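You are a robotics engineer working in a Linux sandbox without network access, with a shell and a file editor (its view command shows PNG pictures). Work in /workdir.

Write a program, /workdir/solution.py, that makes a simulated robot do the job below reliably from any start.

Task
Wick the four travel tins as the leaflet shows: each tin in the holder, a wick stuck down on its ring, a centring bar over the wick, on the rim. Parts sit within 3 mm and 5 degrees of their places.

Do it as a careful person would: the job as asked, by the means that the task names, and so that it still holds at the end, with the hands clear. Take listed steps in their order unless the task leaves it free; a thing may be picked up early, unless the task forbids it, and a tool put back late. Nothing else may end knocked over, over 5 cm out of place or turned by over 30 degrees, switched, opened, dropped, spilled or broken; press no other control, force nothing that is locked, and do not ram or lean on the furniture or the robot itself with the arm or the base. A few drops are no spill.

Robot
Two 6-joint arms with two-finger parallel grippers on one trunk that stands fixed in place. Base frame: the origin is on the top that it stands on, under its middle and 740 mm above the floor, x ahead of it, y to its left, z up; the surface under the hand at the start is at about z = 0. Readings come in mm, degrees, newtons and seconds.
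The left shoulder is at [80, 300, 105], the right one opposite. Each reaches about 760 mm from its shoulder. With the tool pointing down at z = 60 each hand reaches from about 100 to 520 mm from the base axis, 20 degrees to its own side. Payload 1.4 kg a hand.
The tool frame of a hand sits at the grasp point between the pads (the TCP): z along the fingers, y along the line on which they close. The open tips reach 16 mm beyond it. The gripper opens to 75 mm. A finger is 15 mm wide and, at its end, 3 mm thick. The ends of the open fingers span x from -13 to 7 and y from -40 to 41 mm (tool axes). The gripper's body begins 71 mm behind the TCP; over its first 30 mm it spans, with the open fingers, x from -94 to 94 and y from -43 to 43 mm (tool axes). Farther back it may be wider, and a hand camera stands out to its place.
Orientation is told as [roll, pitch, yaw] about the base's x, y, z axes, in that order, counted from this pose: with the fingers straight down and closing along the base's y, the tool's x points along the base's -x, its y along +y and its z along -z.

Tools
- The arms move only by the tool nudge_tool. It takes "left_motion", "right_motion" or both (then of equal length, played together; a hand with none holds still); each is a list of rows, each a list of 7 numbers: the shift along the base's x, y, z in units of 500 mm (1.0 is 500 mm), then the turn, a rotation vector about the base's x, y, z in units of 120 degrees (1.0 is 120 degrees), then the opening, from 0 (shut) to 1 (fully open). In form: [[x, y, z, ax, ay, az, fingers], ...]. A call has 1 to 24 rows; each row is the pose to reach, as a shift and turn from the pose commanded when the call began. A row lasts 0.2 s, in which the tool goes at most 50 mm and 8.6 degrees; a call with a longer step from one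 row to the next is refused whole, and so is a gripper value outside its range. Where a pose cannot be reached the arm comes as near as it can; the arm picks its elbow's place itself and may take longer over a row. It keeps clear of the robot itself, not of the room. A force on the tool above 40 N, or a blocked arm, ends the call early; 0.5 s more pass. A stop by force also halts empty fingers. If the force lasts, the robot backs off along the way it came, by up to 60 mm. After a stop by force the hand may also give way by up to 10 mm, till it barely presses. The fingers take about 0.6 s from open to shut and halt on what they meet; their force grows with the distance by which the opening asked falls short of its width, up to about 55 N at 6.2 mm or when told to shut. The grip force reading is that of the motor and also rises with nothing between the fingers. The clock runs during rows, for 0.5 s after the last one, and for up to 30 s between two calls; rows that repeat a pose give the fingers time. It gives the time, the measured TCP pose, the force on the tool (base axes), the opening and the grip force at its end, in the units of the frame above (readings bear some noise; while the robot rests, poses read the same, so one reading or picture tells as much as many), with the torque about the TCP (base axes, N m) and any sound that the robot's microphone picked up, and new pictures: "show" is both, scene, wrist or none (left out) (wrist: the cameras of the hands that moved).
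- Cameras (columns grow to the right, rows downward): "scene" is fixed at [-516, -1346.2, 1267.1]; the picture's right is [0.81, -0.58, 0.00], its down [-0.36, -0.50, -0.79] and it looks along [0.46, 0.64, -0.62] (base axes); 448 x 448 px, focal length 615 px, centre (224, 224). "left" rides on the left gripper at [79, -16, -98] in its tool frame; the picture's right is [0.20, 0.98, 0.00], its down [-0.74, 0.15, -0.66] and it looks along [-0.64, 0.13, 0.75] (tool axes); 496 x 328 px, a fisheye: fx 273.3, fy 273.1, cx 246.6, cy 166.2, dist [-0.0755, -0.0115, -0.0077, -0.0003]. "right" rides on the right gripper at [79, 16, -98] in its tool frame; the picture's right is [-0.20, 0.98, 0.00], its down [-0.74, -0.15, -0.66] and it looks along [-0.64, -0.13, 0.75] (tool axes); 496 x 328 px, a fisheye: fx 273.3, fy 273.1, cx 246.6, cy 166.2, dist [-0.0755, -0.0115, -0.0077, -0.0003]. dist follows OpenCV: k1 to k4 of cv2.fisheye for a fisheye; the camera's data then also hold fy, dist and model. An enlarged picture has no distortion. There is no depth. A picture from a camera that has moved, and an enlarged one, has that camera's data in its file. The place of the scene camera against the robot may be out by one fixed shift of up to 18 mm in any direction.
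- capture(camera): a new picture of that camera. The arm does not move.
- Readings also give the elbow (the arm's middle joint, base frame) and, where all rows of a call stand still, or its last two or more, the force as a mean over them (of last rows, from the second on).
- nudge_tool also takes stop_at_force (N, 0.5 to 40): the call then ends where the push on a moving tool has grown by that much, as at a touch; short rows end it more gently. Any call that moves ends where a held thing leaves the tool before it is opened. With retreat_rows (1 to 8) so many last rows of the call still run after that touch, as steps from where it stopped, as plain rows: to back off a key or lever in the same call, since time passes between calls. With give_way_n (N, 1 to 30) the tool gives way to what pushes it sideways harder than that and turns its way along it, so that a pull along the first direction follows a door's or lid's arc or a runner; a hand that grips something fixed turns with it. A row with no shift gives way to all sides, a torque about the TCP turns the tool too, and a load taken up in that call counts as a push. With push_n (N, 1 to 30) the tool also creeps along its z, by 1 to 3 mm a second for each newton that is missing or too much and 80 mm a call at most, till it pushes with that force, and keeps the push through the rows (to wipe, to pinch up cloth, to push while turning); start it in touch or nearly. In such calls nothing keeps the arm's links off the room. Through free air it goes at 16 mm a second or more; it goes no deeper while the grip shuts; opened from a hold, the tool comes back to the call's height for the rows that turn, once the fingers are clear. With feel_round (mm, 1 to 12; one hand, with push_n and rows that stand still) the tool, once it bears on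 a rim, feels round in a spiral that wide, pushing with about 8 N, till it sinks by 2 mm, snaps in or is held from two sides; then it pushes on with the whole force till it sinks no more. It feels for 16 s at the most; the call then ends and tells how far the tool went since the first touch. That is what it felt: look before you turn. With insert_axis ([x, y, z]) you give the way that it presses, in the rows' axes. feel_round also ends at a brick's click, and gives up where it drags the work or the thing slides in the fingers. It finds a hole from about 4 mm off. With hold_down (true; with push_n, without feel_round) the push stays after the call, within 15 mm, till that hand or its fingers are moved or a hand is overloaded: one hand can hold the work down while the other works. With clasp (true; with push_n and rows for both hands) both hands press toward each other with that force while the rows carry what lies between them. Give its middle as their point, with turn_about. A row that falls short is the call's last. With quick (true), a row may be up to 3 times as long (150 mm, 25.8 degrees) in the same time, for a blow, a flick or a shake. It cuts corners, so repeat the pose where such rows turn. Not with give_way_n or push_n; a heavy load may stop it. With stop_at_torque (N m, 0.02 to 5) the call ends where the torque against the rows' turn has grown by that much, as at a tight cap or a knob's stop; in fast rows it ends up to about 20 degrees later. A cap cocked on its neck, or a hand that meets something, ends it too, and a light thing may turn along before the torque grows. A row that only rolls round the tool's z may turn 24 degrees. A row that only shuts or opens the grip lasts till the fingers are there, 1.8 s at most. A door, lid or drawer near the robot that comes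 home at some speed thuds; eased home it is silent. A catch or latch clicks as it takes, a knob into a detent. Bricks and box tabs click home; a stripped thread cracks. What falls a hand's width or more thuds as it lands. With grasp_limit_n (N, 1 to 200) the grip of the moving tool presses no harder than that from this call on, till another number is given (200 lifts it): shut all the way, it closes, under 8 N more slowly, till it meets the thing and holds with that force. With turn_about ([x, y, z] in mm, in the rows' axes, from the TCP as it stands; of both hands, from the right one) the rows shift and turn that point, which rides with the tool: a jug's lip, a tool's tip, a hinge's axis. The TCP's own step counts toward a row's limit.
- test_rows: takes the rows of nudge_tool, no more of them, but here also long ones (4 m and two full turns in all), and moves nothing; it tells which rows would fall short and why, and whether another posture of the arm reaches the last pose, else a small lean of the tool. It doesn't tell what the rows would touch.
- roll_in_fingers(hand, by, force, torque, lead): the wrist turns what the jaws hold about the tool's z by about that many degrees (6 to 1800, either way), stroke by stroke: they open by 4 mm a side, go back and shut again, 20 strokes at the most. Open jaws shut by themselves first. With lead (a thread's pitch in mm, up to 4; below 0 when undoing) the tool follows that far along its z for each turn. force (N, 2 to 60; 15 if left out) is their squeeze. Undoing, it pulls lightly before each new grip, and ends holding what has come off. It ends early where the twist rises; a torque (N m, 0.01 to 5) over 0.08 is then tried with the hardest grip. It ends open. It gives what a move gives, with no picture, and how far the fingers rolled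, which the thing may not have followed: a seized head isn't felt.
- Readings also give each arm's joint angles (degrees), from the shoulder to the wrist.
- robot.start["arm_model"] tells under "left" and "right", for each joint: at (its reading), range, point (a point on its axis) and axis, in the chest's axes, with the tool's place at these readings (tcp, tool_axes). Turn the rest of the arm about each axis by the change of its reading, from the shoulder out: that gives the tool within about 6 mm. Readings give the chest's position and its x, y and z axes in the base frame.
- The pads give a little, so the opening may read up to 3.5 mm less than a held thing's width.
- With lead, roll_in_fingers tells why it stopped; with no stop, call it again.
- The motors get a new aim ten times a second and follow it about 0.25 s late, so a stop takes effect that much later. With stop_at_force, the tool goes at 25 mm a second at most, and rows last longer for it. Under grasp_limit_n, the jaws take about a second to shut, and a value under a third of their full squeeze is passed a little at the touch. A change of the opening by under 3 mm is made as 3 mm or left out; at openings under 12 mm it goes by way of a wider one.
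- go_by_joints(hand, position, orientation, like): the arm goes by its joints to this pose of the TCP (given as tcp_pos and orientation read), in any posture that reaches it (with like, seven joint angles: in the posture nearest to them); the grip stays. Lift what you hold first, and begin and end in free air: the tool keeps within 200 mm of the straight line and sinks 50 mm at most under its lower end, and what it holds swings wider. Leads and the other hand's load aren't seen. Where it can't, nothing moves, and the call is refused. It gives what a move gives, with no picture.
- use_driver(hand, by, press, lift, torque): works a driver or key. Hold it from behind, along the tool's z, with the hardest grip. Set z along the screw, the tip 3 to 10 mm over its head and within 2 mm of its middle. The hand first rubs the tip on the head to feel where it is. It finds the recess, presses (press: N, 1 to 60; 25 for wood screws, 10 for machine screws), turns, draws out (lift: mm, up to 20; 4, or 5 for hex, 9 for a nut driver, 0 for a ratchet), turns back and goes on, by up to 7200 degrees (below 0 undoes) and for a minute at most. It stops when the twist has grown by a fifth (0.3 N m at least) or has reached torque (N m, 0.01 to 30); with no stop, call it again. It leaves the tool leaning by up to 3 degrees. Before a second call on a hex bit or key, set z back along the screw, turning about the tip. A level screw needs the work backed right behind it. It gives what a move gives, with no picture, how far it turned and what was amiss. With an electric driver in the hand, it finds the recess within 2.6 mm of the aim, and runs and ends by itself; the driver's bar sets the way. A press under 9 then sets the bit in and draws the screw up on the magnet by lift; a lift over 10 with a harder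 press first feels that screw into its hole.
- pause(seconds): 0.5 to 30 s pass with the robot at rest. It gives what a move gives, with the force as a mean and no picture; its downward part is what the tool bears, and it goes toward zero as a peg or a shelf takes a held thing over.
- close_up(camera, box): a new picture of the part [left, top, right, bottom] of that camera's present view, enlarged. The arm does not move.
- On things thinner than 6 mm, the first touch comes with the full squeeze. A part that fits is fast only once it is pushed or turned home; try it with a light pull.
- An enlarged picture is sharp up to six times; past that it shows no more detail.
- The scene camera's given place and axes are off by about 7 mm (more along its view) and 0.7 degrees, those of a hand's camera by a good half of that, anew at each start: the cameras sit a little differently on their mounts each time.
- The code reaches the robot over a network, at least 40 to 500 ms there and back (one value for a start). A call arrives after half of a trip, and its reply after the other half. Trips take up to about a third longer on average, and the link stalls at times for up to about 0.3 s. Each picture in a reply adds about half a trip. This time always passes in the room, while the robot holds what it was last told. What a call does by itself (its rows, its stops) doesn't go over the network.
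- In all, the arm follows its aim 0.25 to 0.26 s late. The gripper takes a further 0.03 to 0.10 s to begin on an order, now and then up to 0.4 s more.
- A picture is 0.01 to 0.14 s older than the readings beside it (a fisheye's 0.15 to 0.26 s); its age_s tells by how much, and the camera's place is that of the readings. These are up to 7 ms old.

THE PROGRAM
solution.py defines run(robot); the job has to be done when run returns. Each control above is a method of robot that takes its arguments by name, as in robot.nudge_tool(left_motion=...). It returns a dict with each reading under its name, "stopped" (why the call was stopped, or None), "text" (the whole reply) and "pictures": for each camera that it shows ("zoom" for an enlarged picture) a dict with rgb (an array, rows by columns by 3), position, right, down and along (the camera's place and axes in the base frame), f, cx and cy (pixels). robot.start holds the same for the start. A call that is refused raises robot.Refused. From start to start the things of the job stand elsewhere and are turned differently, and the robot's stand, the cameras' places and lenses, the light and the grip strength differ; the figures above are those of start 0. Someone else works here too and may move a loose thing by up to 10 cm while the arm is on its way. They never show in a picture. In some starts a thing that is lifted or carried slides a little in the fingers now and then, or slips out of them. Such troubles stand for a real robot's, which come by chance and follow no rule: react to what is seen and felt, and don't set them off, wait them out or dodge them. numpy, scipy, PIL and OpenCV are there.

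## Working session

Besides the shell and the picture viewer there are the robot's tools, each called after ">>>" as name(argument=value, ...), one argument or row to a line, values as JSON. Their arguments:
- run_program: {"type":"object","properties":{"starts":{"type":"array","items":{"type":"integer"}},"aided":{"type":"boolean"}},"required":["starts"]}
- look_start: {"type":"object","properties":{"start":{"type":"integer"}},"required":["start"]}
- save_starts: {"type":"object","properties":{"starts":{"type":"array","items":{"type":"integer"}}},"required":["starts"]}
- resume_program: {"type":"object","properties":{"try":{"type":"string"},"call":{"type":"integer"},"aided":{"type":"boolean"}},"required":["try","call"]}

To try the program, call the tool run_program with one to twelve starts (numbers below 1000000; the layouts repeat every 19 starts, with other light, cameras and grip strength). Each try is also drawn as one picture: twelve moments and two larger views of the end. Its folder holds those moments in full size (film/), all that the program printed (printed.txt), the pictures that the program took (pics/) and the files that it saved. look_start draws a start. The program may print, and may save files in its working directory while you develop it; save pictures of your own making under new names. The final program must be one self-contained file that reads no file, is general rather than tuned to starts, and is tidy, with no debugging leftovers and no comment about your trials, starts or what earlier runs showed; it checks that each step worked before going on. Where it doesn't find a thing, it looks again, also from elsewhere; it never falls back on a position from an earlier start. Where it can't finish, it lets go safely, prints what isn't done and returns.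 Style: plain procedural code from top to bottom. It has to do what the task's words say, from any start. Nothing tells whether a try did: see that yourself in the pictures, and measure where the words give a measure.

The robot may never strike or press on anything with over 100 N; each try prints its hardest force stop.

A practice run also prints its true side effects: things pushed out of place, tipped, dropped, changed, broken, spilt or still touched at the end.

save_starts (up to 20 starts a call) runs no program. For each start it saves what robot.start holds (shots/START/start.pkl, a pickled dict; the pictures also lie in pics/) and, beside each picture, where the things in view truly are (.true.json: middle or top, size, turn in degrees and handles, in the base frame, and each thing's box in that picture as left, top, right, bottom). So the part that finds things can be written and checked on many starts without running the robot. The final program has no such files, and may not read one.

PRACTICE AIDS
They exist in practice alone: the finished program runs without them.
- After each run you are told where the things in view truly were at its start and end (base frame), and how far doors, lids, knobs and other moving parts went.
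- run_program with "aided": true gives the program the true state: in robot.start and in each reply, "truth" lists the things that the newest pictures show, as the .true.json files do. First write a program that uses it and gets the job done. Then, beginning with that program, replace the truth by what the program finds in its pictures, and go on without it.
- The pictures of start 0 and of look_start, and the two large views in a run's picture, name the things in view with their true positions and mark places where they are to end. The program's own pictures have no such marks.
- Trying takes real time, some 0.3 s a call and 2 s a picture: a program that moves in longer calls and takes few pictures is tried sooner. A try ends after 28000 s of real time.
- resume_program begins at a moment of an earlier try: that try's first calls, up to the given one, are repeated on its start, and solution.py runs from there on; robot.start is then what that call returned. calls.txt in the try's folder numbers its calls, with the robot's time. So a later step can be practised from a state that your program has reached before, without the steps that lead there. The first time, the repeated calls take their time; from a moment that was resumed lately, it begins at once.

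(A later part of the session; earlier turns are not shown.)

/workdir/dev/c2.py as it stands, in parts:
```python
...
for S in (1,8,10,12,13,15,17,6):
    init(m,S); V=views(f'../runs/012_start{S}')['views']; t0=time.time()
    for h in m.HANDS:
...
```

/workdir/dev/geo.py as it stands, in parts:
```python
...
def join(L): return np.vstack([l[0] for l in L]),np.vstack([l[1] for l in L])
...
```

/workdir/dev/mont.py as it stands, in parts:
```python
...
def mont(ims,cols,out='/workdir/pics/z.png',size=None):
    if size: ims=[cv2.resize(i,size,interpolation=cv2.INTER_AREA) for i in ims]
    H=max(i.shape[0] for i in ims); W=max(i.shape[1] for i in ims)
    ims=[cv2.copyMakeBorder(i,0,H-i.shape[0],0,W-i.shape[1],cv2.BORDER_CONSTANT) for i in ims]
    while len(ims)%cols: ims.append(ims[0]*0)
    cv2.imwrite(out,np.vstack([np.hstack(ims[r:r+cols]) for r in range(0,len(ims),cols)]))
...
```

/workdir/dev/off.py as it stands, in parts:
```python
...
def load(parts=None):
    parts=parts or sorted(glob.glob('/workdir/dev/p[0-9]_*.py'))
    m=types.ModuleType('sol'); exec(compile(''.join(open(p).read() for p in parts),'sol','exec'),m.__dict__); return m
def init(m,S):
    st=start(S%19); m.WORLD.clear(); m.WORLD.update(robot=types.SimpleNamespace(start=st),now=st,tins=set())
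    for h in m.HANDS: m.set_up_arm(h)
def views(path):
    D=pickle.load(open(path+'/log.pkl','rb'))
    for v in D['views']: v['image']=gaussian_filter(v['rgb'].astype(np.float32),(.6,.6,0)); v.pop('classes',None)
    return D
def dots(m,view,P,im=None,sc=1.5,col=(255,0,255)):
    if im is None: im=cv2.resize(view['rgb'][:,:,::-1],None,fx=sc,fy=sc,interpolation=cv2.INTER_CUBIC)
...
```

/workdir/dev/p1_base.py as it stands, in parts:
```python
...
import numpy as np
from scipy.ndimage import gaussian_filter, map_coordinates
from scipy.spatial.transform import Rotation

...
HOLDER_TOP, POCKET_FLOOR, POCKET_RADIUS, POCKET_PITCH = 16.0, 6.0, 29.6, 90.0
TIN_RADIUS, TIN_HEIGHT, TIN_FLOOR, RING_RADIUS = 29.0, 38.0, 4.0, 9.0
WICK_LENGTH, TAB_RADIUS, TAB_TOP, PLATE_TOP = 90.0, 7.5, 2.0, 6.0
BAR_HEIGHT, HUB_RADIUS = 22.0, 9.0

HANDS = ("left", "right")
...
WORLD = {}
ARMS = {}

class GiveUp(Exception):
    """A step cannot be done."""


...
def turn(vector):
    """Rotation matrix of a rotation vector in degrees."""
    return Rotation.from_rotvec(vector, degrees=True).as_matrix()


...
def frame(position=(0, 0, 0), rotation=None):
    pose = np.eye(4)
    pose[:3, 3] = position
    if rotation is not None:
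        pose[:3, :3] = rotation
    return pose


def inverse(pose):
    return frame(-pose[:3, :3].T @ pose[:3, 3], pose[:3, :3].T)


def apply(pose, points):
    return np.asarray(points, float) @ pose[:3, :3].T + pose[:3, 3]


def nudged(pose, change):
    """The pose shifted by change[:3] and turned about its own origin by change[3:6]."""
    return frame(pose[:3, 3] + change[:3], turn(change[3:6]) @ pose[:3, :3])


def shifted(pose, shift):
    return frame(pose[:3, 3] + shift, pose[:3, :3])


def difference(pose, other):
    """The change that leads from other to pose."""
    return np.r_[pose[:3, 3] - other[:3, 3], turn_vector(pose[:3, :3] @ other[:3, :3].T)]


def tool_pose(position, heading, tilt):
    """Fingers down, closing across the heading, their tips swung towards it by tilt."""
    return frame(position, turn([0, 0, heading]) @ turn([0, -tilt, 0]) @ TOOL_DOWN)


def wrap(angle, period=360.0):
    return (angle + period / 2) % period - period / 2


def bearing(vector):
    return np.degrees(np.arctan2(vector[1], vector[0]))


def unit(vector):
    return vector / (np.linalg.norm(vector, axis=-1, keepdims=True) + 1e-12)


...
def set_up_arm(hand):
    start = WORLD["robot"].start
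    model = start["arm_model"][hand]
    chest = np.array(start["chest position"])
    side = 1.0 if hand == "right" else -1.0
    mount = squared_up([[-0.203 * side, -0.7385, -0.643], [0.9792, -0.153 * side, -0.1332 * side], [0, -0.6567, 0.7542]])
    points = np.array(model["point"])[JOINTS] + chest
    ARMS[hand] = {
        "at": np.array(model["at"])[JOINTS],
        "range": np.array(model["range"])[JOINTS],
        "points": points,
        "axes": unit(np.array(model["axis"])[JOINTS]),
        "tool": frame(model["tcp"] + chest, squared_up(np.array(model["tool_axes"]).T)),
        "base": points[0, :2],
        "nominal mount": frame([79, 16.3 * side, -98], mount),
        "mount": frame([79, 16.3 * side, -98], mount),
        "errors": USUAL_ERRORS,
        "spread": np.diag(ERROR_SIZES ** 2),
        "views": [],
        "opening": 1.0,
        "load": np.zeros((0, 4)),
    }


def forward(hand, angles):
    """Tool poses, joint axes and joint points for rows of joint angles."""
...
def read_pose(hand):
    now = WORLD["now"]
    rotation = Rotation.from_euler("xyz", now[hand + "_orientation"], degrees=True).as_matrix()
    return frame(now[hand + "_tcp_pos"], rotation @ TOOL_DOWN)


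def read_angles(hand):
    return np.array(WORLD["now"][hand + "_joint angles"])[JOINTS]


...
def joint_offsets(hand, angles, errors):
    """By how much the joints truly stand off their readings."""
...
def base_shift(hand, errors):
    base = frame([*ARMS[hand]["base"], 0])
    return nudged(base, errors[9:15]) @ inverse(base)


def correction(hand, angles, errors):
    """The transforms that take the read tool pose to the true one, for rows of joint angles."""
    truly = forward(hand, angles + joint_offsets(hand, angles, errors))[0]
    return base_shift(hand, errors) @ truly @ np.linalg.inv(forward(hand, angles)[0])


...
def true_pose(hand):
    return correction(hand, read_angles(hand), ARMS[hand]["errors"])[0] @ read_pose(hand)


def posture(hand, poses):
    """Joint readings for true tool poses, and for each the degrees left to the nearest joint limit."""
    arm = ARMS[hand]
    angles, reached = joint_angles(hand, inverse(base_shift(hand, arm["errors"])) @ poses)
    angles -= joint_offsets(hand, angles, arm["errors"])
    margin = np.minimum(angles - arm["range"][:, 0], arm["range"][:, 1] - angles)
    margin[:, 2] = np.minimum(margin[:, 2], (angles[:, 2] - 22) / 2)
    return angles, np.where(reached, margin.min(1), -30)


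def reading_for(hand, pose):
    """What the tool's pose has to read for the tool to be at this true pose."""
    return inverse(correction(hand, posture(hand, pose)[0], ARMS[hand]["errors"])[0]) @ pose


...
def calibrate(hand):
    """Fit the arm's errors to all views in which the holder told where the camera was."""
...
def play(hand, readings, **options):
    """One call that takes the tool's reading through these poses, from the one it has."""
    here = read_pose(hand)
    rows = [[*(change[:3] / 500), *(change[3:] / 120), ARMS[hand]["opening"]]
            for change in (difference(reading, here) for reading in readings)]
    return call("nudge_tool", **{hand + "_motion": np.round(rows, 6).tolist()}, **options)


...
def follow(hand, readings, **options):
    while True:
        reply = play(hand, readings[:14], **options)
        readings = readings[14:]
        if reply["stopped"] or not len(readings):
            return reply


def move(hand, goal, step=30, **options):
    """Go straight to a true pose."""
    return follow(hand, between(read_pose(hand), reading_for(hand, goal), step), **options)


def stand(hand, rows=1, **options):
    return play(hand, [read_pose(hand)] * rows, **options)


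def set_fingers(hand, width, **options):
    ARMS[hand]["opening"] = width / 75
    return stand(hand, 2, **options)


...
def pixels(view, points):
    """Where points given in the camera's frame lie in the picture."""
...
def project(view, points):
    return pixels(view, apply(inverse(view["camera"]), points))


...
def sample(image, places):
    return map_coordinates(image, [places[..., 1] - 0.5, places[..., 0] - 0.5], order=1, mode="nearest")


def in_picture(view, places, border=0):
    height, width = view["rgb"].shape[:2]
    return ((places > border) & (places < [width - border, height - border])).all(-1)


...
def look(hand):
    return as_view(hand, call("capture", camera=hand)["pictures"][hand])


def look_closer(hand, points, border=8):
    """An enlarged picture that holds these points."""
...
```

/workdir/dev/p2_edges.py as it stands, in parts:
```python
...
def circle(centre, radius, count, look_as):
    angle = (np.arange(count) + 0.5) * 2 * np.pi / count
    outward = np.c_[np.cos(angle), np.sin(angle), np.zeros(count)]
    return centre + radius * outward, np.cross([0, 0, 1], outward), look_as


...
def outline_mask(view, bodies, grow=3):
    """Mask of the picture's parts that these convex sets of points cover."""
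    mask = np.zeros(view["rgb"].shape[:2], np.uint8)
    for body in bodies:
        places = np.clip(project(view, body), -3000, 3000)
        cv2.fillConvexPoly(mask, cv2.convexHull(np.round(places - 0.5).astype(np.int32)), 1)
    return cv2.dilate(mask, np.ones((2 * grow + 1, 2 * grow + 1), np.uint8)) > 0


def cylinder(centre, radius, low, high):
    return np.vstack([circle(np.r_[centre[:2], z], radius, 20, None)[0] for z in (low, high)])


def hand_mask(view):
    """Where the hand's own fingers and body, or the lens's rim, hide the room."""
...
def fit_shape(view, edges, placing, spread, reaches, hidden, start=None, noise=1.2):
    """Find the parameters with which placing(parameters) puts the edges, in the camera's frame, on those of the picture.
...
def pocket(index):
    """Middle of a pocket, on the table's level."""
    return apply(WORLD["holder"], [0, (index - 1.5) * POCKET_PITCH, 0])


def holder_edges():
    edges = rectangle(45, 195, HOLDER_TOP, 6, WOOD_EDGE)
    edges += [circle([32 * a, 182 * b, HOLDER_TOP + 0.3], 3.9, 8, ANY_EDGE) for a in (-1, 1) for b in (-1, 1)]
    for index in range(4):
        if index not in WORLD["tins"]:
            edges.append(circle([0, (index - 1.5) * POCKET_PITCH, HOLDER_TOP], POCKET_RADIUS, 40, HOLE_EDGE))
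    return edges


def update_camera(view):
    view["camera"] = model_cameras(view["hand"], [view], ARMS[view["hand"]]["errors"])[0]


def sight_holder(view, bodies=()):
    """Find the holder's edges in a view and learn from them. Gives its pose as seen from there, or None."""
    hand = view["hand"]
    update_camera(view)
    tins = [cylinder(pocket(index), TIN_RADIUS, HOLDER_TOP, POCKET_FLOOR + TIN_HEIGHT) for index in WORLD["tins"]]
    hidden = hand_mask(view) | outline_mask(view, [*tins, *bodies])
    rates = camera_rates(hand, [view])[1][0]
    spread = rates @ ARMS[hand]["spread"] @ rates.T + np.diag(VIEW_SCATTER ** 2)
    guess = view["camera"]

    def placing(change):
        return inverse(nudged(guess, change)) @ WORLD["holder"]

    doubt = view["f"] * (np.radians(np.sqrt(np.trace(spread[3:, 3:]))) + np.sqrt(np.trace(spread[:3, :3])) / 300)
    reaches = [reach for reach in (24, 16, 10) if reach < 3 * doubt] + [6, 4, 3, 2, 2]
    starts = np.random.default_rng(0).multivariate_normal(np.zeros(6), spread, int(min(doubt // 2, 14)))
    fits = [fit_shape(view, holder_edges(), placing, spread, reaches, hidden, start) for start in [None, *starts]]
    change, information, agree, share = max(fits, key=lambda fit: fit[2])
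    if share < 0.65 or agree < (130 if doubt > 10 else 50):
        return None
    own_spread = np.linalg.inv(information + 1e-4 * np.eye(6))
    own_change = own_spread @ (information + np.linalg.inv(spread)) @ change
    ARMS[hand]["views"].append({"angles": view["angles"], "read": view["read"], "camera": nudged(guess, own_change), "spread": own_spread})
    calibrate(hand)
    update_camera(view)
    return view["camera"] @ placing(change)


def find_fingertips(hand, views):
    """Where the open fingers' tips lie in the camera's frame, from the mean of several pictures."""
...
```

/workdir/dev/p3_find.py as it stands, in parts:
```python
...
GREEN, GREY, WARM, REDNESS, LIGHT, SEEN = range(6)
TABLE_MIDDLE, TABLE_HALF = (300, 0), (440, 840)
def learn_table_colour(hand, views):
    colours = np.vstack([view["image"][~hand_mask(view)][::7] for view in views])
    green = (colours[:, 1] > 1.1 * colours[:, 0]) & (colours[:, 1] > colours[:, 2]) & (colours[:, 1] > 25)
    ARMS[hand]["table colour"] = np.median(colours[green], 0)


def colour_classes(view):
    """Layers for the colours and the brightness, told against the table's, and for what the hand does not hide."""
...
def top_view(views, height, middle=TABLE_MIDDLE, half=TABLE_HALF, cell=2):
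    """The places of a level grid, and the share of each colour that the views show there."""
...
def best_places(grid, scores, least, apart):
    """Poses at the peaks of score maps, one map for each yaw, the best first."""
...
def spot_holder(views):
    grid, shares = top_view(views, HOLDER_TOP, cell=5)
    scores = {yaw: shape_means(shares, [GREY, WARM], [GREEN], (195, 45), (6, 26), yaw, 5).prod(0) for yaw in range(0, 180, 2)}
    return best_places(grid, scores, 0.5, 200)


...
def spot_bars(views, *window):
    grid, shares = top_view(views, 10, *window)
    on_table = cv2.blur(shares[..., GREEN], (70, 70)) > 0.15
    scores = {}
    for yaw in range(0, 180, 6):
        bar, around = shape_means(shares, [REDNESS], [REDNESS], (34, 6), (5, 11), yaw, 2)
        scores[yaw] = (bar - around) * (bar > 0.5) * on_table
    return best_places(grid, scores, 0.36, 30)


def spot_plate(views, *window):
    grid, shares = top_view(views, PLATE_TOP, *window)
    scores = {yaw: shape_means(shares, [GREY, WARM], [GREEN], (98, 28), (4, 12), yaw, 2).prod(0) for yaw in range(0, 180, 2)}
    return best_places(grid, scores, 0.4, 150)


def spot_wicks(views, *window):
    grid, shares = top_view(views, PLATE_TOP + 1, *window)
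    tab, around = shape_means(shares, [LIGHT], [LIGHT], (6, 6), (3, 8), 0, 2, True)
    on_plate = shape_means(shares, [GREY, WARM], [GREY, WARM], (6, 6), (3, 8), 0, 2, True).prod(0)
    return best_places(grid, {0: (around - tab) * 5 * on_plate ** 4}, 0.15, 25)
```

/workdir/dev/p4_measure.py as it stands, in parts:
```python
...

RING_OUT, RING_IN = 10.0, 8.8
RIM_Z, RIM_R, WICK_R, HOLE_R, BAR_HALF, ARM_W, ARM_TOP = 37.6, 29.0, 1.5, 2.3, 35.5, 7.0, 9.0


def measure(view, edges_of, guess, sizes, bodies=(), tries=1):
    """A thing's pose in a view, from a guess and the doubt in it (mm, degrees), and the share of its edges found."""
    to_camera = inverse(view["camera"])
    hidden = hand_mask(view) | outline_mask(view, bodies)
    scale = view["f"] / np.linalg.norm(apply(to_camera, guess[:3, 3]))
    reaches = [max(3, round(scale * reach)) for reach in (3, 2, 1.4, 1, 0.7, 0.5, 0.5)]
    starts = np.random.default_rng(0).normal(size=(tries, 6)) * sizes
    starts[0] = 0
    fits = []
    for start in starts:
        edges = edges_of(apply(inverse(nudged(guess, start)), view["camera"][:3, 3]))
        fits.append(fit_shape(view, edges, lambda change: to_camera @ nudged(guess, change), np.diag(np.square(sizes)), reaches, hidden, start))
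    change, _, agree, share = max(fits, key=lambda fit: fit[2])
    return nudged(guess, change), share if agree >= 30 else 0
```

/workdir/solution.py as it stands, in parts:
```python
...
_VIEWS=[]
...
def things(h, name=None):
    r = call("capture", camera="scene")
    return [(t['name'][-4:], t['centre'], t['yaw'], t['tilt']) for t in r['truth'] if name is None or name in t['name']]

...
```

```bash
cd /workdir/dev; mkdir -p old; cp p?_*.py old/; python3 - <<'E'
import re
s=open('p1_base.py').read()
s=s.replace('''from scipy.ndimage import gaussian_filter, map_coordinates
''','''from scipy.ndimage import distance_transform_edt, gaussian_filter, map_coordinates
from scipy.optimize import linear_sum_assignment
''')
s=s.replace('''TIN_RADIUS, TIN_HEIGHT, TIN_FLOOR, RING_RADIUS = 29.0, 38.0, 4.0, 9.0
WICK_LENGTH, TAB_RADIUS, TAB_TOP, PLATE_TOP = 90.0, 7.5, 2.0, 6.0
BAR_HEIGHT, HUB_RADIUS = 22.0, 9.0
''','''TIN_RADIUS, TIN_HEIGHT, TIN_FLOOR, RING_INSIDE, RING_OUTSIDE = 29.25, 37.6, 4.0, 8.6, 10.05
WICK_LENGTH, WICK_RADIUS, TAB_RADIUS, TAB_TOP, PLATE_TOP = 90.0, 1.5, 7.5, 2.0, 6.0
BAR_HEIGHT, HUB_RADIUS, HOLE_RADIUS, ARM_LENGTH, ARM_HALF_WIDTH, ARM_TOP, LIP_DEPTH = 22.0, 9.0, 2.4, 35.5, 7.0, 9.0, 6.0
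''')
s=s.replace('''class GiveUp(Exception):
    """A step cannot be done."""
''','''class Setback(Exception):
    """A step did not work out."""
''')
s=s.replace('''        "load": np.zeros((0, 4)),
''','''        "held": None,
        "parked": False,
''')
s=s.replace('''def posture(hand, poses):''','''def true_poses(hand, angles):
    errors = ARMS[hand]["errors"]
    return base_shift(hand, errors) @ forward(hand, angles + joint_offsets(hand, angles, errors))[0]


def base_of(hand):
    return apply(base_shift(hand, ARMS[hand]["errors"]), [*ARMS[hand]["base"], 0])


def posture(hand, poses):''')
s=s.replace('''    truly = forward(hand, angles + joint_offsets(hand, angles, errors))[0]
    return base_shift(hand, errors) @ truly @ np.linalg.inv(forward(hand, angles)[0])
''','''    return true_poses(hand, angles, errors) @ np.linalg.inv(forward(hand, angles)[0])
''')
s=s.replace('''def true_poses(hand, angles):
    errors = ARMS[hand]["errors"]
''','''def true_poses(hand, angles, errors):
''')
s=s.replace('''    return call("nudge_tool", **{hand + "_motion": np.round(rows, 6).tolist()}, **options)
''','''    reply = call("nudge_tool", **{hand + "_motion": np.round(rows, 6).tolist()}, **options)
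    held = ARMS[hand]["held"]
    if held:
        if not grips(hand, held["kind"]):
            ARMS[hand]["held"] = None
            raise Setback(f"the {held['kind']} slipped out of the fingers")
        held["pose"] = true_pose(hand) @ held["grip"]
    if reply["stopped"] and "stop_at_force" not in options:
        raise Setback(f"the {hand} hand was stopped on its way")
    return reply


def grips(hand, kind):
    """Whether the fingers stand as far apart as they do on such a thing."""
    least, most = KINDS[kind]["width"]
    return least < WORLD["now"][hand + "_opening"] < most
''')
s=s.replace('''def stand(hand, rows=1, **options):
    return play(hand, [read_pose(hand)] * rows, **options)


def set_fingers(hand, width, **options):
    ARMS[hand]["opening"] = width / 75
    return stand(hand, 2, **options)
''','''def settle(hand, goal, within=0.8):
    """Go to a true pose, and make up for what the soft joints fall short."""
    for _ in range(4):
        miss = difference(goal, true_pose(hand))
        if np.linalg.norm(miss * [1, 1, 0.4, 1, 1, 0.6]) < within:
            return
        move(hand, goal)


def set_fingers(hand, width, **options):
    if ARMS[hand]["opening"] != width / 75:
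        ARMS[hand]["opening"] = width / 75
        play(hand, [read_pose(hand)] * 2, **options)
''')
open('p1_base.py','w').write(s)

s=open('p2_edges.py').read()
s=s.replace('''        if index not in WORLD["tins"]:''','''        if not in_pocket(index):''')
s=s.replace('''def sight_holder(view, bodies=()):''','''def sight_holder(view):''')
s=s.replace('''    tins = [cylinder(pocket(index), TIN_RADIUS, HOLDER_TOP, POCKET_FLOOR + TIN_HEIGHT) for index in WORLD["tins"]]
    hidden = hand_mask(view) | outline_mask(view, [*tins, *bodies])
''','''    hidden = hand_mask(view) | outline_mask(view, [body for thing in WORLD["things"] for body in bodies_of(thing)])
''')
s=s.replace('''def cylinder(centre, radius, low, high):
    return np.vstack([circle(np.r_[centre[:2], z], radius, 20, None)[0] for z in (low, high)])
''','''def cylinder(radius, low, high, count=16):
    return np.vstack([circle([0, 0, z], radius, count, None)[0] for z in (low, high)])
''')
s=s.replace('''    for body in bodies:
        places = np.clip(project(view, body), -3000, 3000)
        cv2.fillConvexPoly(mask, cv2.convexHull(np.round(places - 0.5).astype(np.int32)), 1)
''','''    for body in bodies:
        points = apply(inverse(view["camera"]), body)
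        if points[:, 2].max() > 10:
            places = np.clip(pixels(view, points), -3000, 3000)
            cv2.fillConvexPoly(mask, cv2.convexHull(np.round(places - 0.5).astype(np.int32)), 1)
''')
open('p2_edges.py','w').write(s)

s=open('p3_find.py').read()
s=s.replace("return best_places(grid, scores, 0.36, 30)","return best_places(grid, scores, 0.46, 45)")
s=s.replace("return best_places(grid, scores, 0.4, 150)","return best_places(grid, scores, 0.62, 150)")
s=s.replace("return best_places(grid, {0: (around - tab) * 5 * on_plate ** 4}, 0.15, 25)",
"""on_plate *= (abs(apply(inverse(WORLD["plate"]), grid)[..., :2]) < (92, 22)).all(-1)
    return best_places(grid, {0: (around - tab) * 5 * on_plate ** 4}, 0.4, 25)""")
open('p3_find.py','w').write(s)

s=open('p4_measure.py').read()
s=s.replace('''RING_OUT, RING_IN = 10.0, 8.8
RIM_Z, RIM_R, WICK_R, HOLE_R, BAR_HALF, ARM_W, ARM_TOP = 37.6, 29.0, 1.5, 2.3, 35.5, 7.0, 9.0


''','')
for a,b in dict(RING_OUT='RING_OUTSIDE',RING_IN='RING_INSIDE',RIM_Z='TIN_HEIGHT',RIM_R='TIN_RADIUS',WICK_R='WICK_RADIUS',HOLE_R='HOLE_RADIUS',BAR_HALF='ARM_LENGTH',ARM_W='ARM_HALF_WIDTH').items(): s=re.sub(r'\b'+a+r'\b',b,s)
s=s[:s.index('def measure(')]+'''def box(half_x, half_y, low, high):
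    return np.array([(a * half_x, b * half_y, z) for a in (-1, 0, 1) for b in (-1, 1) for z in (low, high)])


# For each kind of thing: its edges and convex bodies; the blocks that it fills (half length, half width, rounding, height);
# the opening to take it with and the widths read on it; the height of the fingertips on it and the tool's best tilt;
# the turn that leaves it the same; its height in a pocket; and the gaps over that place to arrive at and to aim from.
KINDS = {
    "tin": {"edges": tin_edges, "spot": spot_tins, "bodies": [cylinder(TIN_RADIUS, 0, TIN_HEIGHT)],
            "blocks": [(0, 0, TIN_RADIUS, TIN_HEIGHT)], "opening": 75, "width": (50, 61), "tips": 15, "tilt": 5,
            "period": 15, "seat": POCKET_FLOOR, "gaps": (52, 16)},
    "wick": {"edges": wick_edges, "spot": spot_wicks,
             "bodies": [cylinder(TAB_RADIUS, 0, TAB_TOP, 8), *(cylinder(WICK_RADIUS, z, z + 22, 3) for z in (0, 34, 68))],
             "blocks": [(0, 0, 3, WICK_LENGTH)], "opening": 24, "width": (0.6, 4), "tips": 53, "tilt": 11,
             "period": 15, "seat": POCKET_FLOOR + TIN_FLOOR, "gaps": (55, 8)},
    "bar": {"edges": bar_edges, "spot": spot_bars,
            "bodies": [box(ARM_LENGTH, ARM_HALF_WIDTH, 0, ARM_TOP), cylinder(HUB_RADIUS, 0, BAR_HEIGHT, 8)],
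            "blocks": [(ARM_LENGTH, ARM_HALF_WIDTH, 0, ARM_TOP), (0, 0, HUB_RADIUS, BAR_HEIGHT)], "opening": 36, "width": (14.5, 20),
            "tips": 4.5, "tilt": 5, "period": 180, "seat": POCKET_FLOOR + TIN_HEIGHT - LIP_DEPTH, "gaps": (72, 12)},
}


def bodies_of(thing):
    return [apply(thing["pose"], body) for body in KINDS[thing["kind"]]["bodies"]]


def in_pocket(index):
    """The things that have been put in a pocket, by their kind."""
    return {thing["kind"]: thing for thing in WORLD["things"] if thing["pocket"] == index}


def measure(view, kind, guess, sizes, bodies=(), pivot=None, tries=5):
    """A thing's pose in a view and the share of its edges found, from a guess and the doubt in it (mm and degrees, about a pivot)."""
    pivot = frame(guess[:3, 3]) if pivot is None else pivot
    to_camera = inverse(view["camera"])

    def changed(change):
        return pivot @ nudged(np.eye(4), change) @ inverse(pivot) @ guess

    hidden = hand_mask(view) | outline_mask(view, bodies)
    scale = view["f"] / np.linalg.norm(apply(to_camera, guess[:3, 3]))
    reaches = [max(3, round(scale * reach)) for reach in (3, 2, 1.4, 1, 0.7, 0.5, 0.5)]
    starts = np.random.default_rng(0).normal(size=(tries, 6)) * sizes
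    starts[0] = 0
    fits = []
    for start in starts:
        edges = KINDS[kind]["edges"](apply(inverse(changed(start)), view["camera"][:3, 3]))
        fits.append(fit_shape(view, edges, lambda change: to_camera @ changed(change), np.diag(np.square(sizes)), reaches, hidden, start))
    change, _, agree, share = max(fits, key=lambda fit: fit[2])
    return changed(change), share if agree >= 25 else 0
'''
open('p4_measure.py','w').write(s)
E
cat > p5_plan.py <<'E'


# ---------------------------------------------------------------- planning

TURNS, TILTS = np.arange(0, 360, 15), np.array([-20, -10, 0, 6, 11, 17, 23, 29, 35])
NO_WAY, DETOUR = 1000.0, 60.0


def hand_balls(hand, opening):
    """Balls (x, y, z, radius) in the tool's frame that the hand fills."""
    finger = [(2, 2, 13, 3), (-1, 3, 3, 6), (-5, 6, -10, 10), (-11, 10, -28, 17), (-18, 14, -48, 23), (-25, 15, -62, 27)]
    balls = [(x, side * (opening / 2 + y), z, radius) for x, y, z, radius in finger for side in (-1, 1)]
    balls += [(x, side * 18, -92, 31) for x in (-20, -65) for side in (-1, 1)]
    return np.array(balls + [(-44, 0, -135, 40), (-44, 0, -175, 45), (35, 0, -105, 25), (*ARMS[hand]["mount"][:2, 3], -105, 30)])


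def blocks_of(things):
    """What stands on the table, as rows of x, y, yaw, half length, half width, rounding and top."""
    placed = [(WORLD["holder"], (45, 195, 0, HOLDER_TOP)), (WORLD["plate"], (100, 30, 0, PLATE_TOP))]
    placed += [(thing["pose"], block) for thing in things for block in KINDS[thing["kind"]]["blocks"]]
    return [(*pose[:2, 3], bearing(pose[:, 0]), *block[:3], pose[2, 3] + block[3]) for pose, block in placed]


def distances(points, blocks):
    """From each point to each block."""
    x, y, yaw, length, width, rounding, top = np.array(blocks).T
    east, north = points[..., :1] - x, points[..., 1:2] - y
    along = abs(east * np.cos(np.radians(yaw)) + north * np.sin(np.radians(yaw))) - length
    across = abs(north * np.cos(np.radians(yaw)) - east * np.sin(np.radians(yaw))) - width
    beside = np.hypot(np.maximum(along, 0), np.maximum(across, 0)) - rounding
    above = points[..., 2:] - top
    return np.hypot(np.maximum(beside, 0), np.maximum(above, 0)) + np.minimum(np.maximum(beside, above), 0)


def map_clutter(views):
    """Note how far each place lies from what is neither bare table nor a part of the job."""
    grid, shares = top_view(views, 0, cell=5)
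    known = distances(grid, blocks_of(WORLD["things"])).min(-1) < 14
    other = (shares[..., SEEN] - shares[..., GREEN] > 0.6) & ~known
    other = cv2.morphologyEx(other.astype(np.uint8), cv2.MORPH_OPEN, np.ones((11, 11), np.uint8)) > 0
    WORLD["clutter"] = 5 * (distance_transform_edt(~other) - distance_transform_edt(other))
    WORLD["seen"] = shares[..., SEEN]


def from_map(name, points):
    cells = (points[..., :2] - TABLE_MIDDLE + TABLE_HALF) / 5
    return map_coordinates(WORLD[name], np.moveaxis(cells, -1, 0), order=1, mode="nearest")


def crowding(hand, poses, balls, things):
    """For each tool pose a cost for coming near to anything, and the least clearance."""
    points = balls[:, :3] @ poses[:, :3, :3].transpose(0, 2, 1) + poses[:, None, :3, 3]
    other = HANDS[hand == "left"]
    robot = [(*base_of(hand)[:2], 0, 0, 0, 53, 135), (*base_of(other)[:2], 0, 0, 0, 65, 450),
             (*(base_of(hand) + base_of(other))[:2] / 2 - [60, 0], 0, 0, 0, 50, 600)]
    clear = (distances(points, blocks_of(things) + robot) - balls[:, 3:]).min(1)
    beside = from_map("clutter", points) - balls[:, 3]
    clear = np.c_[clear, (beside + points[..., 2] / 2.7).min(1) - 3]
    cost = np.square(np.maximum(0, 20 - clear)).sum(1) / 8 + np.maximum(0, 25 - beside.min(1)) / 6
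    return cost, clear.min(1)


def pose_costs(hand, tools, shifts, opening, things):
    """A cost for each tool pose, by its joint limits and its clearance there and at some shifts from there."""
    poses = np.array([tools] * len(shifts))
    for row, shift in zip(poses, shifts):
        row[:, :3, 3] += shift
    angles, margin = posture(hand, poses.reshape(-1, 4, 4))
    cost, clear = crowding(hand, poses.reshape(-1, 4, 4), hand_balls(hand, opening), things)
    cost += np.square(np.maximum(0, 9 - margin)) / 2 + np.square(angles[:, 5] / 40) + NO_WAY * ((margin < 2) | (clear < 0))
    return cost.reshape(len(shifts), -1).max(0)


def grip_pose(kind, pose, turned, tilt):
    """The tool's pose on an upright thing. Unless in line with a bar, the fingers stay above its arms."""
    tips = KINDS[kind]["tips"] if turned % KINDS[kind]["period"] == 0 else ARM_TOP + 2
    pads = tips + 8 * np.cos(np.radians(tilt)) + 6 * abs(np.sin(np.radians(tilt)))
    return tool_pose(pose[:3, 3] + [0, 0, pads], bearing(pose[:, 0]) + turned, tilt) @ frame([0, 0, -8])


def backed_off(tool, by=52):
    return tool @ frame([0, 0, -by])


def grip_costs(hand, kind, pose, things, gap=0):
    """Costs of all turns and tilts of the tool on a thing at this pose, which is carried to or from a gap above it."""
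    if np.linalg.norm(pose[:3, 3] - base_of(hand)) > 640:
        return np.full((len(TURNS), len(TILTS)), NO_WAY)
    tools = np.array([grip_pose(kind, pose, turned, tilt) for turned in TURNS for tilt in TILTS])
    shifts = [0, -52 * tools[:, :3, 2], [0, 0, max(gap, 12)]]
    return pose_costs(hand, tools, shifts, KINDS[kind]["opening"], things).reshape(len(TURNS), len(TILTS))


def best_grip(kind, taking, putting):
    """The cost, turn and tilt of the best grip for both taking a thing and putting it down, in any of its like turns."""
    like = range(0, len(TURNS), KINDS[kind]["period"] // 15)
    costs = taking + np.min([np.roll(putting, step, 0) for step in like], 0) + np.square((TILTS - KINDS[kind]["tilt"]) / 5)
    costs += 8 * (TURNS % KINDS[kind]["period"] > 0)[:, None]
    turned, tilt = np.unravel_index(costs.argmin(), costs.shape)
    return costs[turned, tilt], TURNS[turned], TILTS[tilt]


def others(thing=None, index=None):
    """All things but this one and those in this pocket."""
    return [each for each in WORLD["things"] if each is not thing and (index is None or each["pocket"] != index)]


def seat(kind, index, holder=None):
    """The pose that a thing is to have in a pocket."""
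    return (WORLD["holder"] if holder is None else holder) @ frame([0, (index - 1.5) * POCKET_PITCH, KINDS[kind]["seat"]])


def plan_transfer(kind, things, pockets):
    """Choose the next thing and its pocket. Gives the hand, the thing, the turn and tilt of the grip, and the pose and pocket to go to."""
    taking = [{hand: grip_costs(hand, kind, thing["pose"], others(thing)) for hand in HANDS} for thing in things]
    putting = [{hand: grip_costs(hand, kind, seat(kind, index), others(index=index), KINDS[kind]["gaps"][0]) for hand in HANDS}
               for index in pockets]
    plans = [[min((*best_grip(kind, take[hand], put[hand]), hand) for hand in HANDS) for put in putting] for take in taking]
    costs = np.array([[plan[0] for plan in row] for row in plans]) + [[20 * thing["failures"]] for thing in things]
    pairs = sorted(zip(*linear_sum_assignment(np.minimum(costs, 2 * DETOUR))), key=lambda pair: costs[pair])
    for row, column in pairs:
        cost, turned, tilt, hand = plans[row][column]
        if cost > DETOUR and kind != "wick":
            detour = plan_detour(things[row], taking[row], putting[column])
            if detour[0] + DETOUR / 2 < min(cost, NO_WAY):
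                return detour[1:]
        if cost < NO_WAY:
            return hand, things[row], turned, tilt, seat(kind, pockets[column]), pockets[column]
    raise Setback(f"no hand can take a {kind} to its place")


def free_places(thing, hands):
    """Poses on bare table for setting a thing down, those handiest to these hands first."""
    places = np.array([(x, y, 0.0) for x in range(100, 480, 20) for y in range(-600, 600, 20)])
    room = np.minimum(distances(places, blocks_of(others(thing))).min(1), from_map("clutter", places) - 20)
    cost = sum(np.square((np.linalg.norm(places - base_of(hand), axis=1) - 310) / 60) for hand in hands)
    cost += np.square(np.maximum(0, 85 - room) / 10)
    cost[(room < 50) | (from_map("seen", places) < 0.9)] = np.inf
    poses = []
    while cost.min() < np.inf and len(poses) < 3:
        place = places[cost.argmin()]
        poses.append(frame(place, turn([0, 0, bearing(place - base_of(hands[-1]))])))
        cost[np.linalg.norm(places - place, axis=1) < 70] = np.inf
    return poses


def plan_detour(thing, taking, putting):
    """The best plan for setting a thing down on the way, to be taken anew; its cost comes first."""
    kind, plans = thing["kind"], [(NO_WAY,)]
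    for giver in (hand for hand in HANDS if taking[hand].min() < NO_WAY):
        taker = min(HANDS, key=lambda hand: best_grip(kind, 0, putting[hand])[0])
        for pose in free_places(thing, (giver, taker)):
            cost, turned, tilt = best_grip(kind, taking[giver], grip_costs(giver, kind, pose, others(thing), 40))
            cost += best_grip(kind, grip_costs(taker, kind, pose, others(thing)), putting[taker])[0]
            plans.append((cost, giver, thing, turned, tilt, pose, None))
    return min(plans, key=lambda plan: plan[0])


def best_putting(hand, pose, index, gap):
    """Of the like turns of a pose, the one in which the hand can best put down what it holds."""
    thing = ARMS[hand]["held"]
    poses = np.array([pose @ frame(rotation=turn([0, 0, angle])) for angle in range(0, 360, KINDS[thing["kind"]]["period"])])
    tools = poses @ inverse(thing["grip"])
    costs = pose_costs(hand, tools, [0, -52 * tools[:, :3, 2], [0, 0, gap]], KINDS[thing["kind"]]["opening"], others(thing, index))
    if costs.min() > 1.5 * NO_WAY:
        raise Setback(f"the {thing['kind']} cannot be put down as it is held")
    return poses[costs.argmin()]


def swing(hand, angles):
    """Go to these joint readings, turning all joints evenly."""
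    start = read_angles(hand)
    poses = forward(hand, np.linspace(start, angles, 9))[0]
    steps = np.array([difference(*pair) for pair in zip(poses[1:], poses)])
    count = 8 * max(np.linalg.norm(steps[:, :3], axis=1).max() / 36, np.linalg.norm(steps[:, 3:], axis=1).max() / 7)
    follow(hand, forward(hand, np.linspace(start, angles, int(count) + 2)[1:])[0])


def drawn_in(hand, pose, height, pull):
    """Joint readings for a pose that is raised to a height and pulled towards the middle of the arm's reach."""
    out = (pose[:3, 3] - base_of(hand)) * [1, 1, 0]
    shift = unit(out) * np.clip(270 - np.linalg.norm(out), -pull, pull) + [0, 0, max(0, height - pose[2, 3])]
    limits = ARMS[hand]["range"]
    return np.clip(posture(hand, shifted(pose, shift))[0][0], limits[:, 0] + 3, limits[:, 1] - 3)


def travel(hand, goal):
    """Go to a pose by the best of several routes over what stands on the table."""
    arm = ARMS[hand]
    arm["parked"] = False
    balls = hand_balls(hand, WORLD["now"][hand + "_opening"])
    if arm["held"]:
        load = apply(arm["held"]["grip"], np.vstack(KINDS[arm["held"]["kind"]]["bodies"]))
        balls = np.vstack([balls, np.c_[load, np.ones(len(load))]])
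    start, end = read_angles(hand), posture(hand, goal)[0][0]
    routes = [[start, end]]
    for height in (0, 105, 150, 205):
        first, last = ([drawn_in(hand, pose, height, pull) for pull in (0, 50, 150)] for pose in (true_pose(hand), goal))
        routes += [[start, a, b, end] for a in first for b in last]

    def route_cost(route):
        counts = [int(abs(b - a).max() / 2.5) + 2 for a, b in zip(route, route[1:])]
        poses = true_poses(hand, np.vstack([np.linspace(a, b, count) for a, b, count in zip(route, route[1:], counts)]), arm["errors"])
        cost, clear = crowding(hand, poses, balls, others(arm["held"]))
        lowest = (poses[:, 2, :3] @ balls[:, :3].T + poses[:, 2, 3:] - balls[:, 3]).min(1)
        cost += np.square(np.maximum(0, 48 - lowest)) / 8 + 200 * (clear < 4)
        steps = np.linalg.norm(np.diff(poses[:, :3, 3], axis=0), axis=1) + np.linalg.norm(np.diff(poses[:, :3, 0], axis=0), axis=1) * 80
        return steps @ (2 + cost[1:]) + 60 * len(route)

    for angles in min(routes, key=route_cost)[1:]:
        if abs(angles - read_angles(hand)).max() > 1:
            swing(hand, angles)
E
cat > p6_steps.py <<'E'


# ---------------------------------------------------------------- looking over the table

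# Poses about an arm's base: distance, angle towards the other arm, height, turn of the tool and its tilt.
OUTLOOKS = [(230, -45, 170, 85, 0), (200, -70, 170, 0, 2), (200, -35, 170, 0, 2), (200, 0, 170, 0, 2), (200, 30, 170, 0, 2),
            (210, 55, 170, 15, 2), (230, 45, 170, -85, 0), *((330, angle, 210, 0, 18) for angle in (60, 35, 10, -15, -40, -65))]
DRAWN_BACK, PARKED = (240, -20, 180, 0, 5), (240, -60, 180, 0, 5)


def around(hand, distance, angle, height, turned, tilt):
    side = 1 if hand == "right" else -1
    return tool_pose(base_of(hand) + turn([0, 0, side * angle]) @ [distance, 0, height], side * (angle + turned), tilt)


def park(hand):
    if not ARMS[hand]["parked"]:
        travel(hand, around(hand, *PARKED))
        ARMS[hand]["parked"] = True


def survey():
    """Look over the whole table with both hands, learn the arms' errors from the holder, and find the parts."""
    views = {hand: [] for hand in HANDS}
    for hand in HANDS:
        move(hand, around(hand, *DRAWN_BACK))
    for hand in HANDS:
        set_fingers(hand, 75)
        for outlook in [*OUTLOOKS, PARKED]:
            swing(hand, posture(hand, around(hand, *outlook))[0][0])
            if outlook != PARKED:
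                views[hand].append(look(hand))
        ARMS[hand]["parked"] = True
        find_fingertips(hand, views[hand])
        calibrate(hand)
        learn_table_colour(hand, views[hand])
    every = views["left"] + views["right"]
    for view in every:
        update_camera(view)
    holders = spot_holder(every)
    if not holders:
        raise Setback("the holder was not found")
    WORLD["holder"] = holders[0][1] @ frame(rotation=turn([0, 0, -90]))
    points = apply(WORLD["holder"], np.vstack([edge[0] for edge in holder_edges()]))

    def shown(view):
        places = project(view, points)
        visible = in_picture(view, places) & (sample(colour_classes(view)[..., SEEN], places) > 0)
        return (visible * 300 / np.linalg.norm(points - view["camera"][:3, 3], axis=1)).sum()

    for view in sorted(every, key=shown, reverse=True):
        if shown(view) > 30:
            sight_holder(view)
    if not all(ARMS[hand]["views"] for hand in HANDS):
        raise Setback("the holder's edges were not made out")
    for view in every:
        update_camera(view)
    for kind in KINDS:
        take_stock(kind, every)
    map_clutter(every)


def ground(position):
    """The height of what a loose thing stands on at this place."""
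    blocks = np.array(blocks_of([]))
    return max([0.0, *blocks[distances(np.r_[position[:2], 0], blocks) <= 0, -1]])


def upright(pose, height):
    return frame([*pose[:2, 3], height], turn([0, 0, bearing(pose[:, 0])]))


def loose(kind):
    return [thing for thing in WORLD["things"] if thing["kind"] == kind and thing["pocket"] is None]


def take_stock(kind, views, middle=TABLE_MIDDLE, half=TABLE_HALF):
    """Put what the views show within a window in the place of the loose things that were noted there."""
    if kind == "wick":
        plates = spot_plate(views, middle, np.add(half, 150))
        WORLD["plate"] = plates[0][1] if plates else WORLD["plate"]
    gone = [thing for thing in loose(kind) if (abs(thing["pose"][:2, 3] - middle[:2]) < half).all()]
    WORLD["things"] = [thing for thing in WORLD["things"] if not any(thing is each for each in gone)]
    for _, pose in KINDS[kind]["spot"](views, middle, np.add(half, 50)):
        known = [thing for thing in WORLD["things"] if thing["kind"] == kind]
        if len(known) < 4 and all(np.linalg.norm(thing["pose"][:2, 3] - pose[:2, 3]) > 30 for thing in known):
            failures = [thing["failures"] for thing in gone if np.linalg.norm(thing["pose"][:2, 3] - pose[:2, 3]) < 30]
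            WORLD["things"].append({"kind": kind, "pose": upright(pose, ground(pose[:3, 3])), "pocket": None, "failures": sum(failures)})


def look_again(kind, place=None):
    """Look anew for things of a kind, round a place or else all over the table."""
    outlooks = [(hand, around(hand, *outlook)) for hand in HANDS for outlook in OUTLOOKS]
    if place is not None:
        def off_target(outlook):
            camera = outlook[1] @ ARMS[outlook[0]]["mount"]
            aim = camera[:3, 3] - camera[:3, 2] * camera[2, 3] / camera[2, 2] * 0.75
            return np.linalg.norm(aim[:2] - place[:2])
        hand = min(HANDS, key=lambda hand: np.linalg.norm(place - base_of(hand)) + 100 * ARMS[hand]["parked"])
        own = [outlook for outlook in outlooks if outlook[0] == hand]
        outlooks = [outlook for outlook in own if off_target(outlook) <= sorted(map(off_target, own))[3]]
    views = []
    for hand, pose in outlooks:
        park(HANDS[hand == "left"])
        set_fingers(hand, 75)
        travel(hand, pose)
        views.append(look(hand))
    take_stock(kind, views, *(() if place is None else (place, (130, 130))))


# ---------------------------------------------------------------- taking and putting down

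def size_up(hand, thing):
    """Measure a thing that stands in front of the hand. Tells whether it is there."""
    view = look_closer(hand, np.vstack(bodies_of(thing)), 14)
    guess = upright(thing["pose"], ground(thing["pose"][:3, 3]))
    pose, share = measure(view, thing["kind"], guess, (4, 4, 2, 0.8, 0.8, 8), tries=8)
    note("size_up", share, difference(pose, guess))
    if share > 0.5:
        thing["pose"] = pose
    return share > 0.5


def close_on(hand, thing):
    """Shut the fingers on a thing, which they draw to their middle."""
    set_fingers(hand, 0, grasp_limit_n=30)
    if not grips(hand, thing["kind"]):
        raise Setback(f"the fingers missed the {thing['kind']}")
    thing["grip"] = inverse(true_pose(hand)) @ thing["pose"]
    thing["grip"][1, 3] = 0
    thing["pocket"] = None
    ARMS[hand]["held"] = thing


def take(hand, thing, turned, tilt):
    kind = thing["kind"]
    park(HANDS[hand == "left"])
    set_fingers(hand, KINDS[kind]["opening"])
    travel(hand, backed_off(grip_pose(kind, thing["pose"], turned, tilt)))
    if not size_up(hand, thing):
        raise Setback(f"the {kind} is not where it was")
    goal = grip_pose(kind, thing["pose"], turned, tilt)
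    settle(hand, backed_off(goal, 40), 3)
    move(hand, goal, stop_at_force=14)
    if not size_up(hand, thing):
        raise Setback(f"the {kind} is not between the fingers")
    goal = grip_pose(kind, thing["pose"], turned, tilt)
    if np.linalg.norm(goal[:3, 3] - true_pose(hand)[:3, 3]) > 9:
        raise Setback(f"the fingers did not get round the {kind}")
    settle(hand, goal, 1.5)
    close_on(hand, thing)
    tool = true_pose(hand)
    follow(hand, [reading_for(hand, pose) for pose in (shifted(tool, [0, 0, 10]), backed_off(tool, 30), backed_off(tool))])


def measure_held(view, thing):
    """Find how the thing sits in the fingers by now."""
    tool = view["camera"] @ inverse(ARMS[view["hand"]]["mount"])
    for sizes, tries in (((1.5, 0.7, 2, 0.8, 1.5, 4), 3), ((5, 1, 6, 1, 10, 12), 20)):
        pose, share = measure(view, thing["kind"], tool @ thing["grip"], sizes, pivot=tool, tries=tries)
        note("held", share, difference(inverse(tool) @ pose, thing["grip"]))
        if share > 0.55:
            thing["pose"], thing["grip"] = pose, inverse(tool) @ pose
            return


def measure_tin(view, index, bodies):
    """The pose of the tin in a pocket, lined up with the holder, or None if it is not there."""
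    guess = seat("tin", index)
    pose, share = measure(view, "tin", guess, (2.5, 2.5, 1.5, 0.5, 0.5, 0.1), bodies, tries=3)
    note("tin", share, difference(pose, guess))
    return frame(pose[:3, 3], guess[:3, :3]) if share > 0.45 else None


def aim(hand, place, index, gap):
    """Bring the held thing to a gap above its place, as the hand's camera shows both. Gives the place as seen."""
    thing = ARMS[hand]["held"]
    kind = thing["kind"]
    for _ in range(3):
        points = np.vstack(bodies_of(thing))
        if index is not None and kind == "tin":
            holder = sight_holder(look(hand))
            note("holder", None if holder is None else difference(holder, WORLD["holder"]))
            place = place if holder is None else frame(seat(kind, index, holder)[:3, 3], place[:3, :3])
        elif index is not None:
            points = np.vstack([points, *bodies_of(in_pocket(index)["tin"])])
        view = look_closer(hand, points)
        measure_held(view, thing)
        if index is not None and kind != "tin":
            tin = measure_tin(view, index, bodies_of(thing))
            place = place if tin is None else frame(apply(tin, [0, 0, KINDS[kind]["seat"] - POCKET_FLOOR]), place[:3, :3])
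        if KINDS[kind]["period"] < 180:
            place = upright(frame(place[:3, 3], thing["pose"][:3, :3]), place[2, 3])
        goal = shifted(place, [0, 0, gap]) @ inverse(thing["grip"])
        miss = difference(shifted(place, [0, 0, gap]), thing["pose"])
        note("aim", gap, miss)
        settle(hand, goal, 0.8 if gap < 30 else 2)
        if np.linalg.norm(miss) < 6:
            break
    return place


def lower(hand, place, force):
    """Lower the held thing onto its place till it bears. Gives how far above the place it ends."""
    thing = ARMS[hand]["held"]
    for beyond in (4, 6, 8):
        reply = move(hand, shifted(place, [0, 0, -beyond]) @ inverse(thing["grip"]), stop_at_force=force)
        height = thing["pose"][2, 3] - place[2, 3]
        note("lower", bool(reply["stopped"]), difference(thing["pose"], place), reply[hand + "_wrist_force"])
        if reply["stopped"] and (height < 3.5 or beyond > 4):
            break
    return height


def let_go(hand):
    thing, ARMS[hand]["held"] = ARMS[hand]["held"], None
    set_fingers(hand, KINDS[thing["kind"]]["opening"])
    move(hand, backed_off(true_pose(hand)))


def sits_right(hand, thing, index):
    """Look whether a thing that was let go sits as it should in a pocket."""
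    kind = thing["kind"]
    place = seat(kind, index)
    if kind == "tin":
        holder = sight_holder(look(hand))
        place = place if holder is None else seat(kind, index, holder)
    view = look_closer(hand, np.vstack([*bodies_of(thing), apply(seat("tin", index), KINDS["tin"]["bodies"][0])]))
    if kind != "tin":
        tin = measure_tin(view, index, bodies_of(thing))
        place = place if tin is None else shifted(tin, [0, 0, KINDS[kind]["seat"] - POCKET_FLOOR])
    pose, share = measure(view, kind, upright(thing["pose"], place[2, 3]), (2, 2, 1.5, 2, 2, 4))
    miss = apply(inverse(place), pose[:3, 3])
    lean = np.degrees(np.arccos(min(1, pose[:3, 2] @ place[:3, 2])))
    twist = wrap(bearing(pose[:, 0]) - bearing(place[:, 0]), 180) if kind == "bar" else 0
    note("sits", share, miss, lean, twist)
    if share < 0.45:
        raise Setback(f"the {kind} is not seen in its place")
    thing["pose"] = pose
    return np.hypot(*miss[:2]) < 2.8 and abs(miss[2]) < 4 and lean < 4.5 and abs(twist) < 3.5


def put_in(hand, index):
    """Put the held thing in its place in a pocket."""
    thing = ARMS[hand]["held"]
    kind = thing["kind"]
    high, low = KINDS[kind]["gaps"]
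    place = best_putting(hand, seat(kind, index), index, high)
    travel(hand, shifted(place, [0, 0, high]) @ inverse(thing["grip"]))
    place = aim(hand, place, index, high)
    move(hand, shifted(place, [0, 0, low]) @ inverse(thing["grip"]), stop_at_force=8)
    for _ in range(4):
        place = aim(hand, place, index, low)
        if lower(hand, place, 8) < 4:
            tool = true_pose(hand)
            thing["pocket"] = index
            let_go(hand)
            if sits_right(hand, thing, index) or kind == "wick":
                return
            move(hand, tool, stop_at_force=14)
            close_on(hand, thing)
        move(hand, shifted(place, [0, 0, low]) @ inverse(thing["grip"]))
    move(hand, shifted(place, [0, 0, high]) @ inverse(thing["grip"]))
    raise Setback(f"the {kind} does not go into its place")


def put_down(hand, pose):
    """Set the held thing down at a pose outside the holder."""
    thing = ARMS[hand]["held"]
    place = best_putting(hand, pose, None, 50)
    travel(hand, shifted(place, [0, 0, 50]) @ inverse(thing["grip"]))
    lower(hand, aim(hand, place, None, 12), 5)
    let_go(hand)


def recover(thing, origin):
    """After a setback, set down what is held, draw the hands back and look where the thing is."""
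    for hand in HANDS:
        if ARMS[hand]["held"]:
            put_down(hand, origin if thing["kind"] == "wick" else (free_places(thing, [hand]) + [origin])[0])
        elif not ARMS[hand]["parked"] and true_pose(hand)[2, 3] < 150:
            set_fingers(hand, KINDS[thing["kind"]]["opening"])
            move(hand, backed_off(true_pose(hand), 40))
    thing["failures"] += 1
    thing["pocket"] = None
    look_again(thing["kind"], thing["pose"][:3, 3])


def fill_pockets(kind, after):
    """Put a thing of this kind in each pocket that has had the kinds before it."""
    searches = 0
    for _ in range(16):
        pockets = [index for index in range(4) if set(in_pocket(index)) == set(after)]
        if not pockets or (not loose(kind) and searches == 2):
            return
        if not loose(kind):
            searches += 1
            look_again(kind)
            continue
        hand, thing, turned, tilt, pose, index = plan_transfer(kind, loose(kind), pockets)
        note("PLAN", kind, hand, thing["pose"][:2, 3], turned, tilt, pose[:2, 3], index)
        origin = thing["pose"]
        try:
            take(hand, thing, turned, tilt)
            if index is None:
                put_down(hand, pose)
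            else:
                put_in(hand, index)
        except Setback as setback:
            print(f"Trying again: {setback}.")
            recover(thing, origin)


def run(robot):
    WORLD.update(robot=robot, now=robot.start, things=[], plate=frame([0, 0, -1000]))
    for hand in HANDS:
        set_up_arm(hand)
    survey()
    note("STOCK", [(thing["kind"], thing["pose"][:2, 3].round()) for thing in WORLD["things"]])
    kinds = list(KINDS)
    for step, kind in enumerate(kinds):
        fill_pockets(kind, kinds[:step])
    for hand in HANDS:
        park(hand)
E
cat > dbg.py <<'E'


import pickle as _pk, traceback as _tb, time as _time
np.set_printoptions(suppress=True,linewidth=200,precision=1)
_LOG=[]; _NOTES=[]; _VIEWS=[]
_call=call
def call(name, **a):
    r=_call(name, **a)
    _LOG.append((name,a,{k:v for k,v in r.items() if k not in('pictures','arm_model')}))
    if r.get('stopped') and 'stop_at_force' not in a: note('STOPPED',r['stopped'])
    extra=[l for l in r['text'].split('\n') if not l.startswith(('left_','right_','chest','clock','stop')) and 'joints allow' not in l and l.strip()]
    if extra and name=='nudge_tool': note('TEXT',extra)
    return r
def note(*a):
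    _NOTES.append(f"{len(_LOG)} v{len(_VIEWS)-1} t{WORLD['now']['clock']:.0f} "+' '.join(f'{x:.2f}' if isinstance(x,float) else str(x) for x in a))
_as_view=as_view
def as_view(hand,picture):
    v=_as_view(hand,picture); v['n']=len(_LOG)
    d={k:x for k,x in v.items() if k!='image'}; d['mount']=ARMS[hand]['mount'].copy(); d['errors']=ARMS[hand]['errors'].copy(); d['things']=[dict(t) for t in WORLD['things']]
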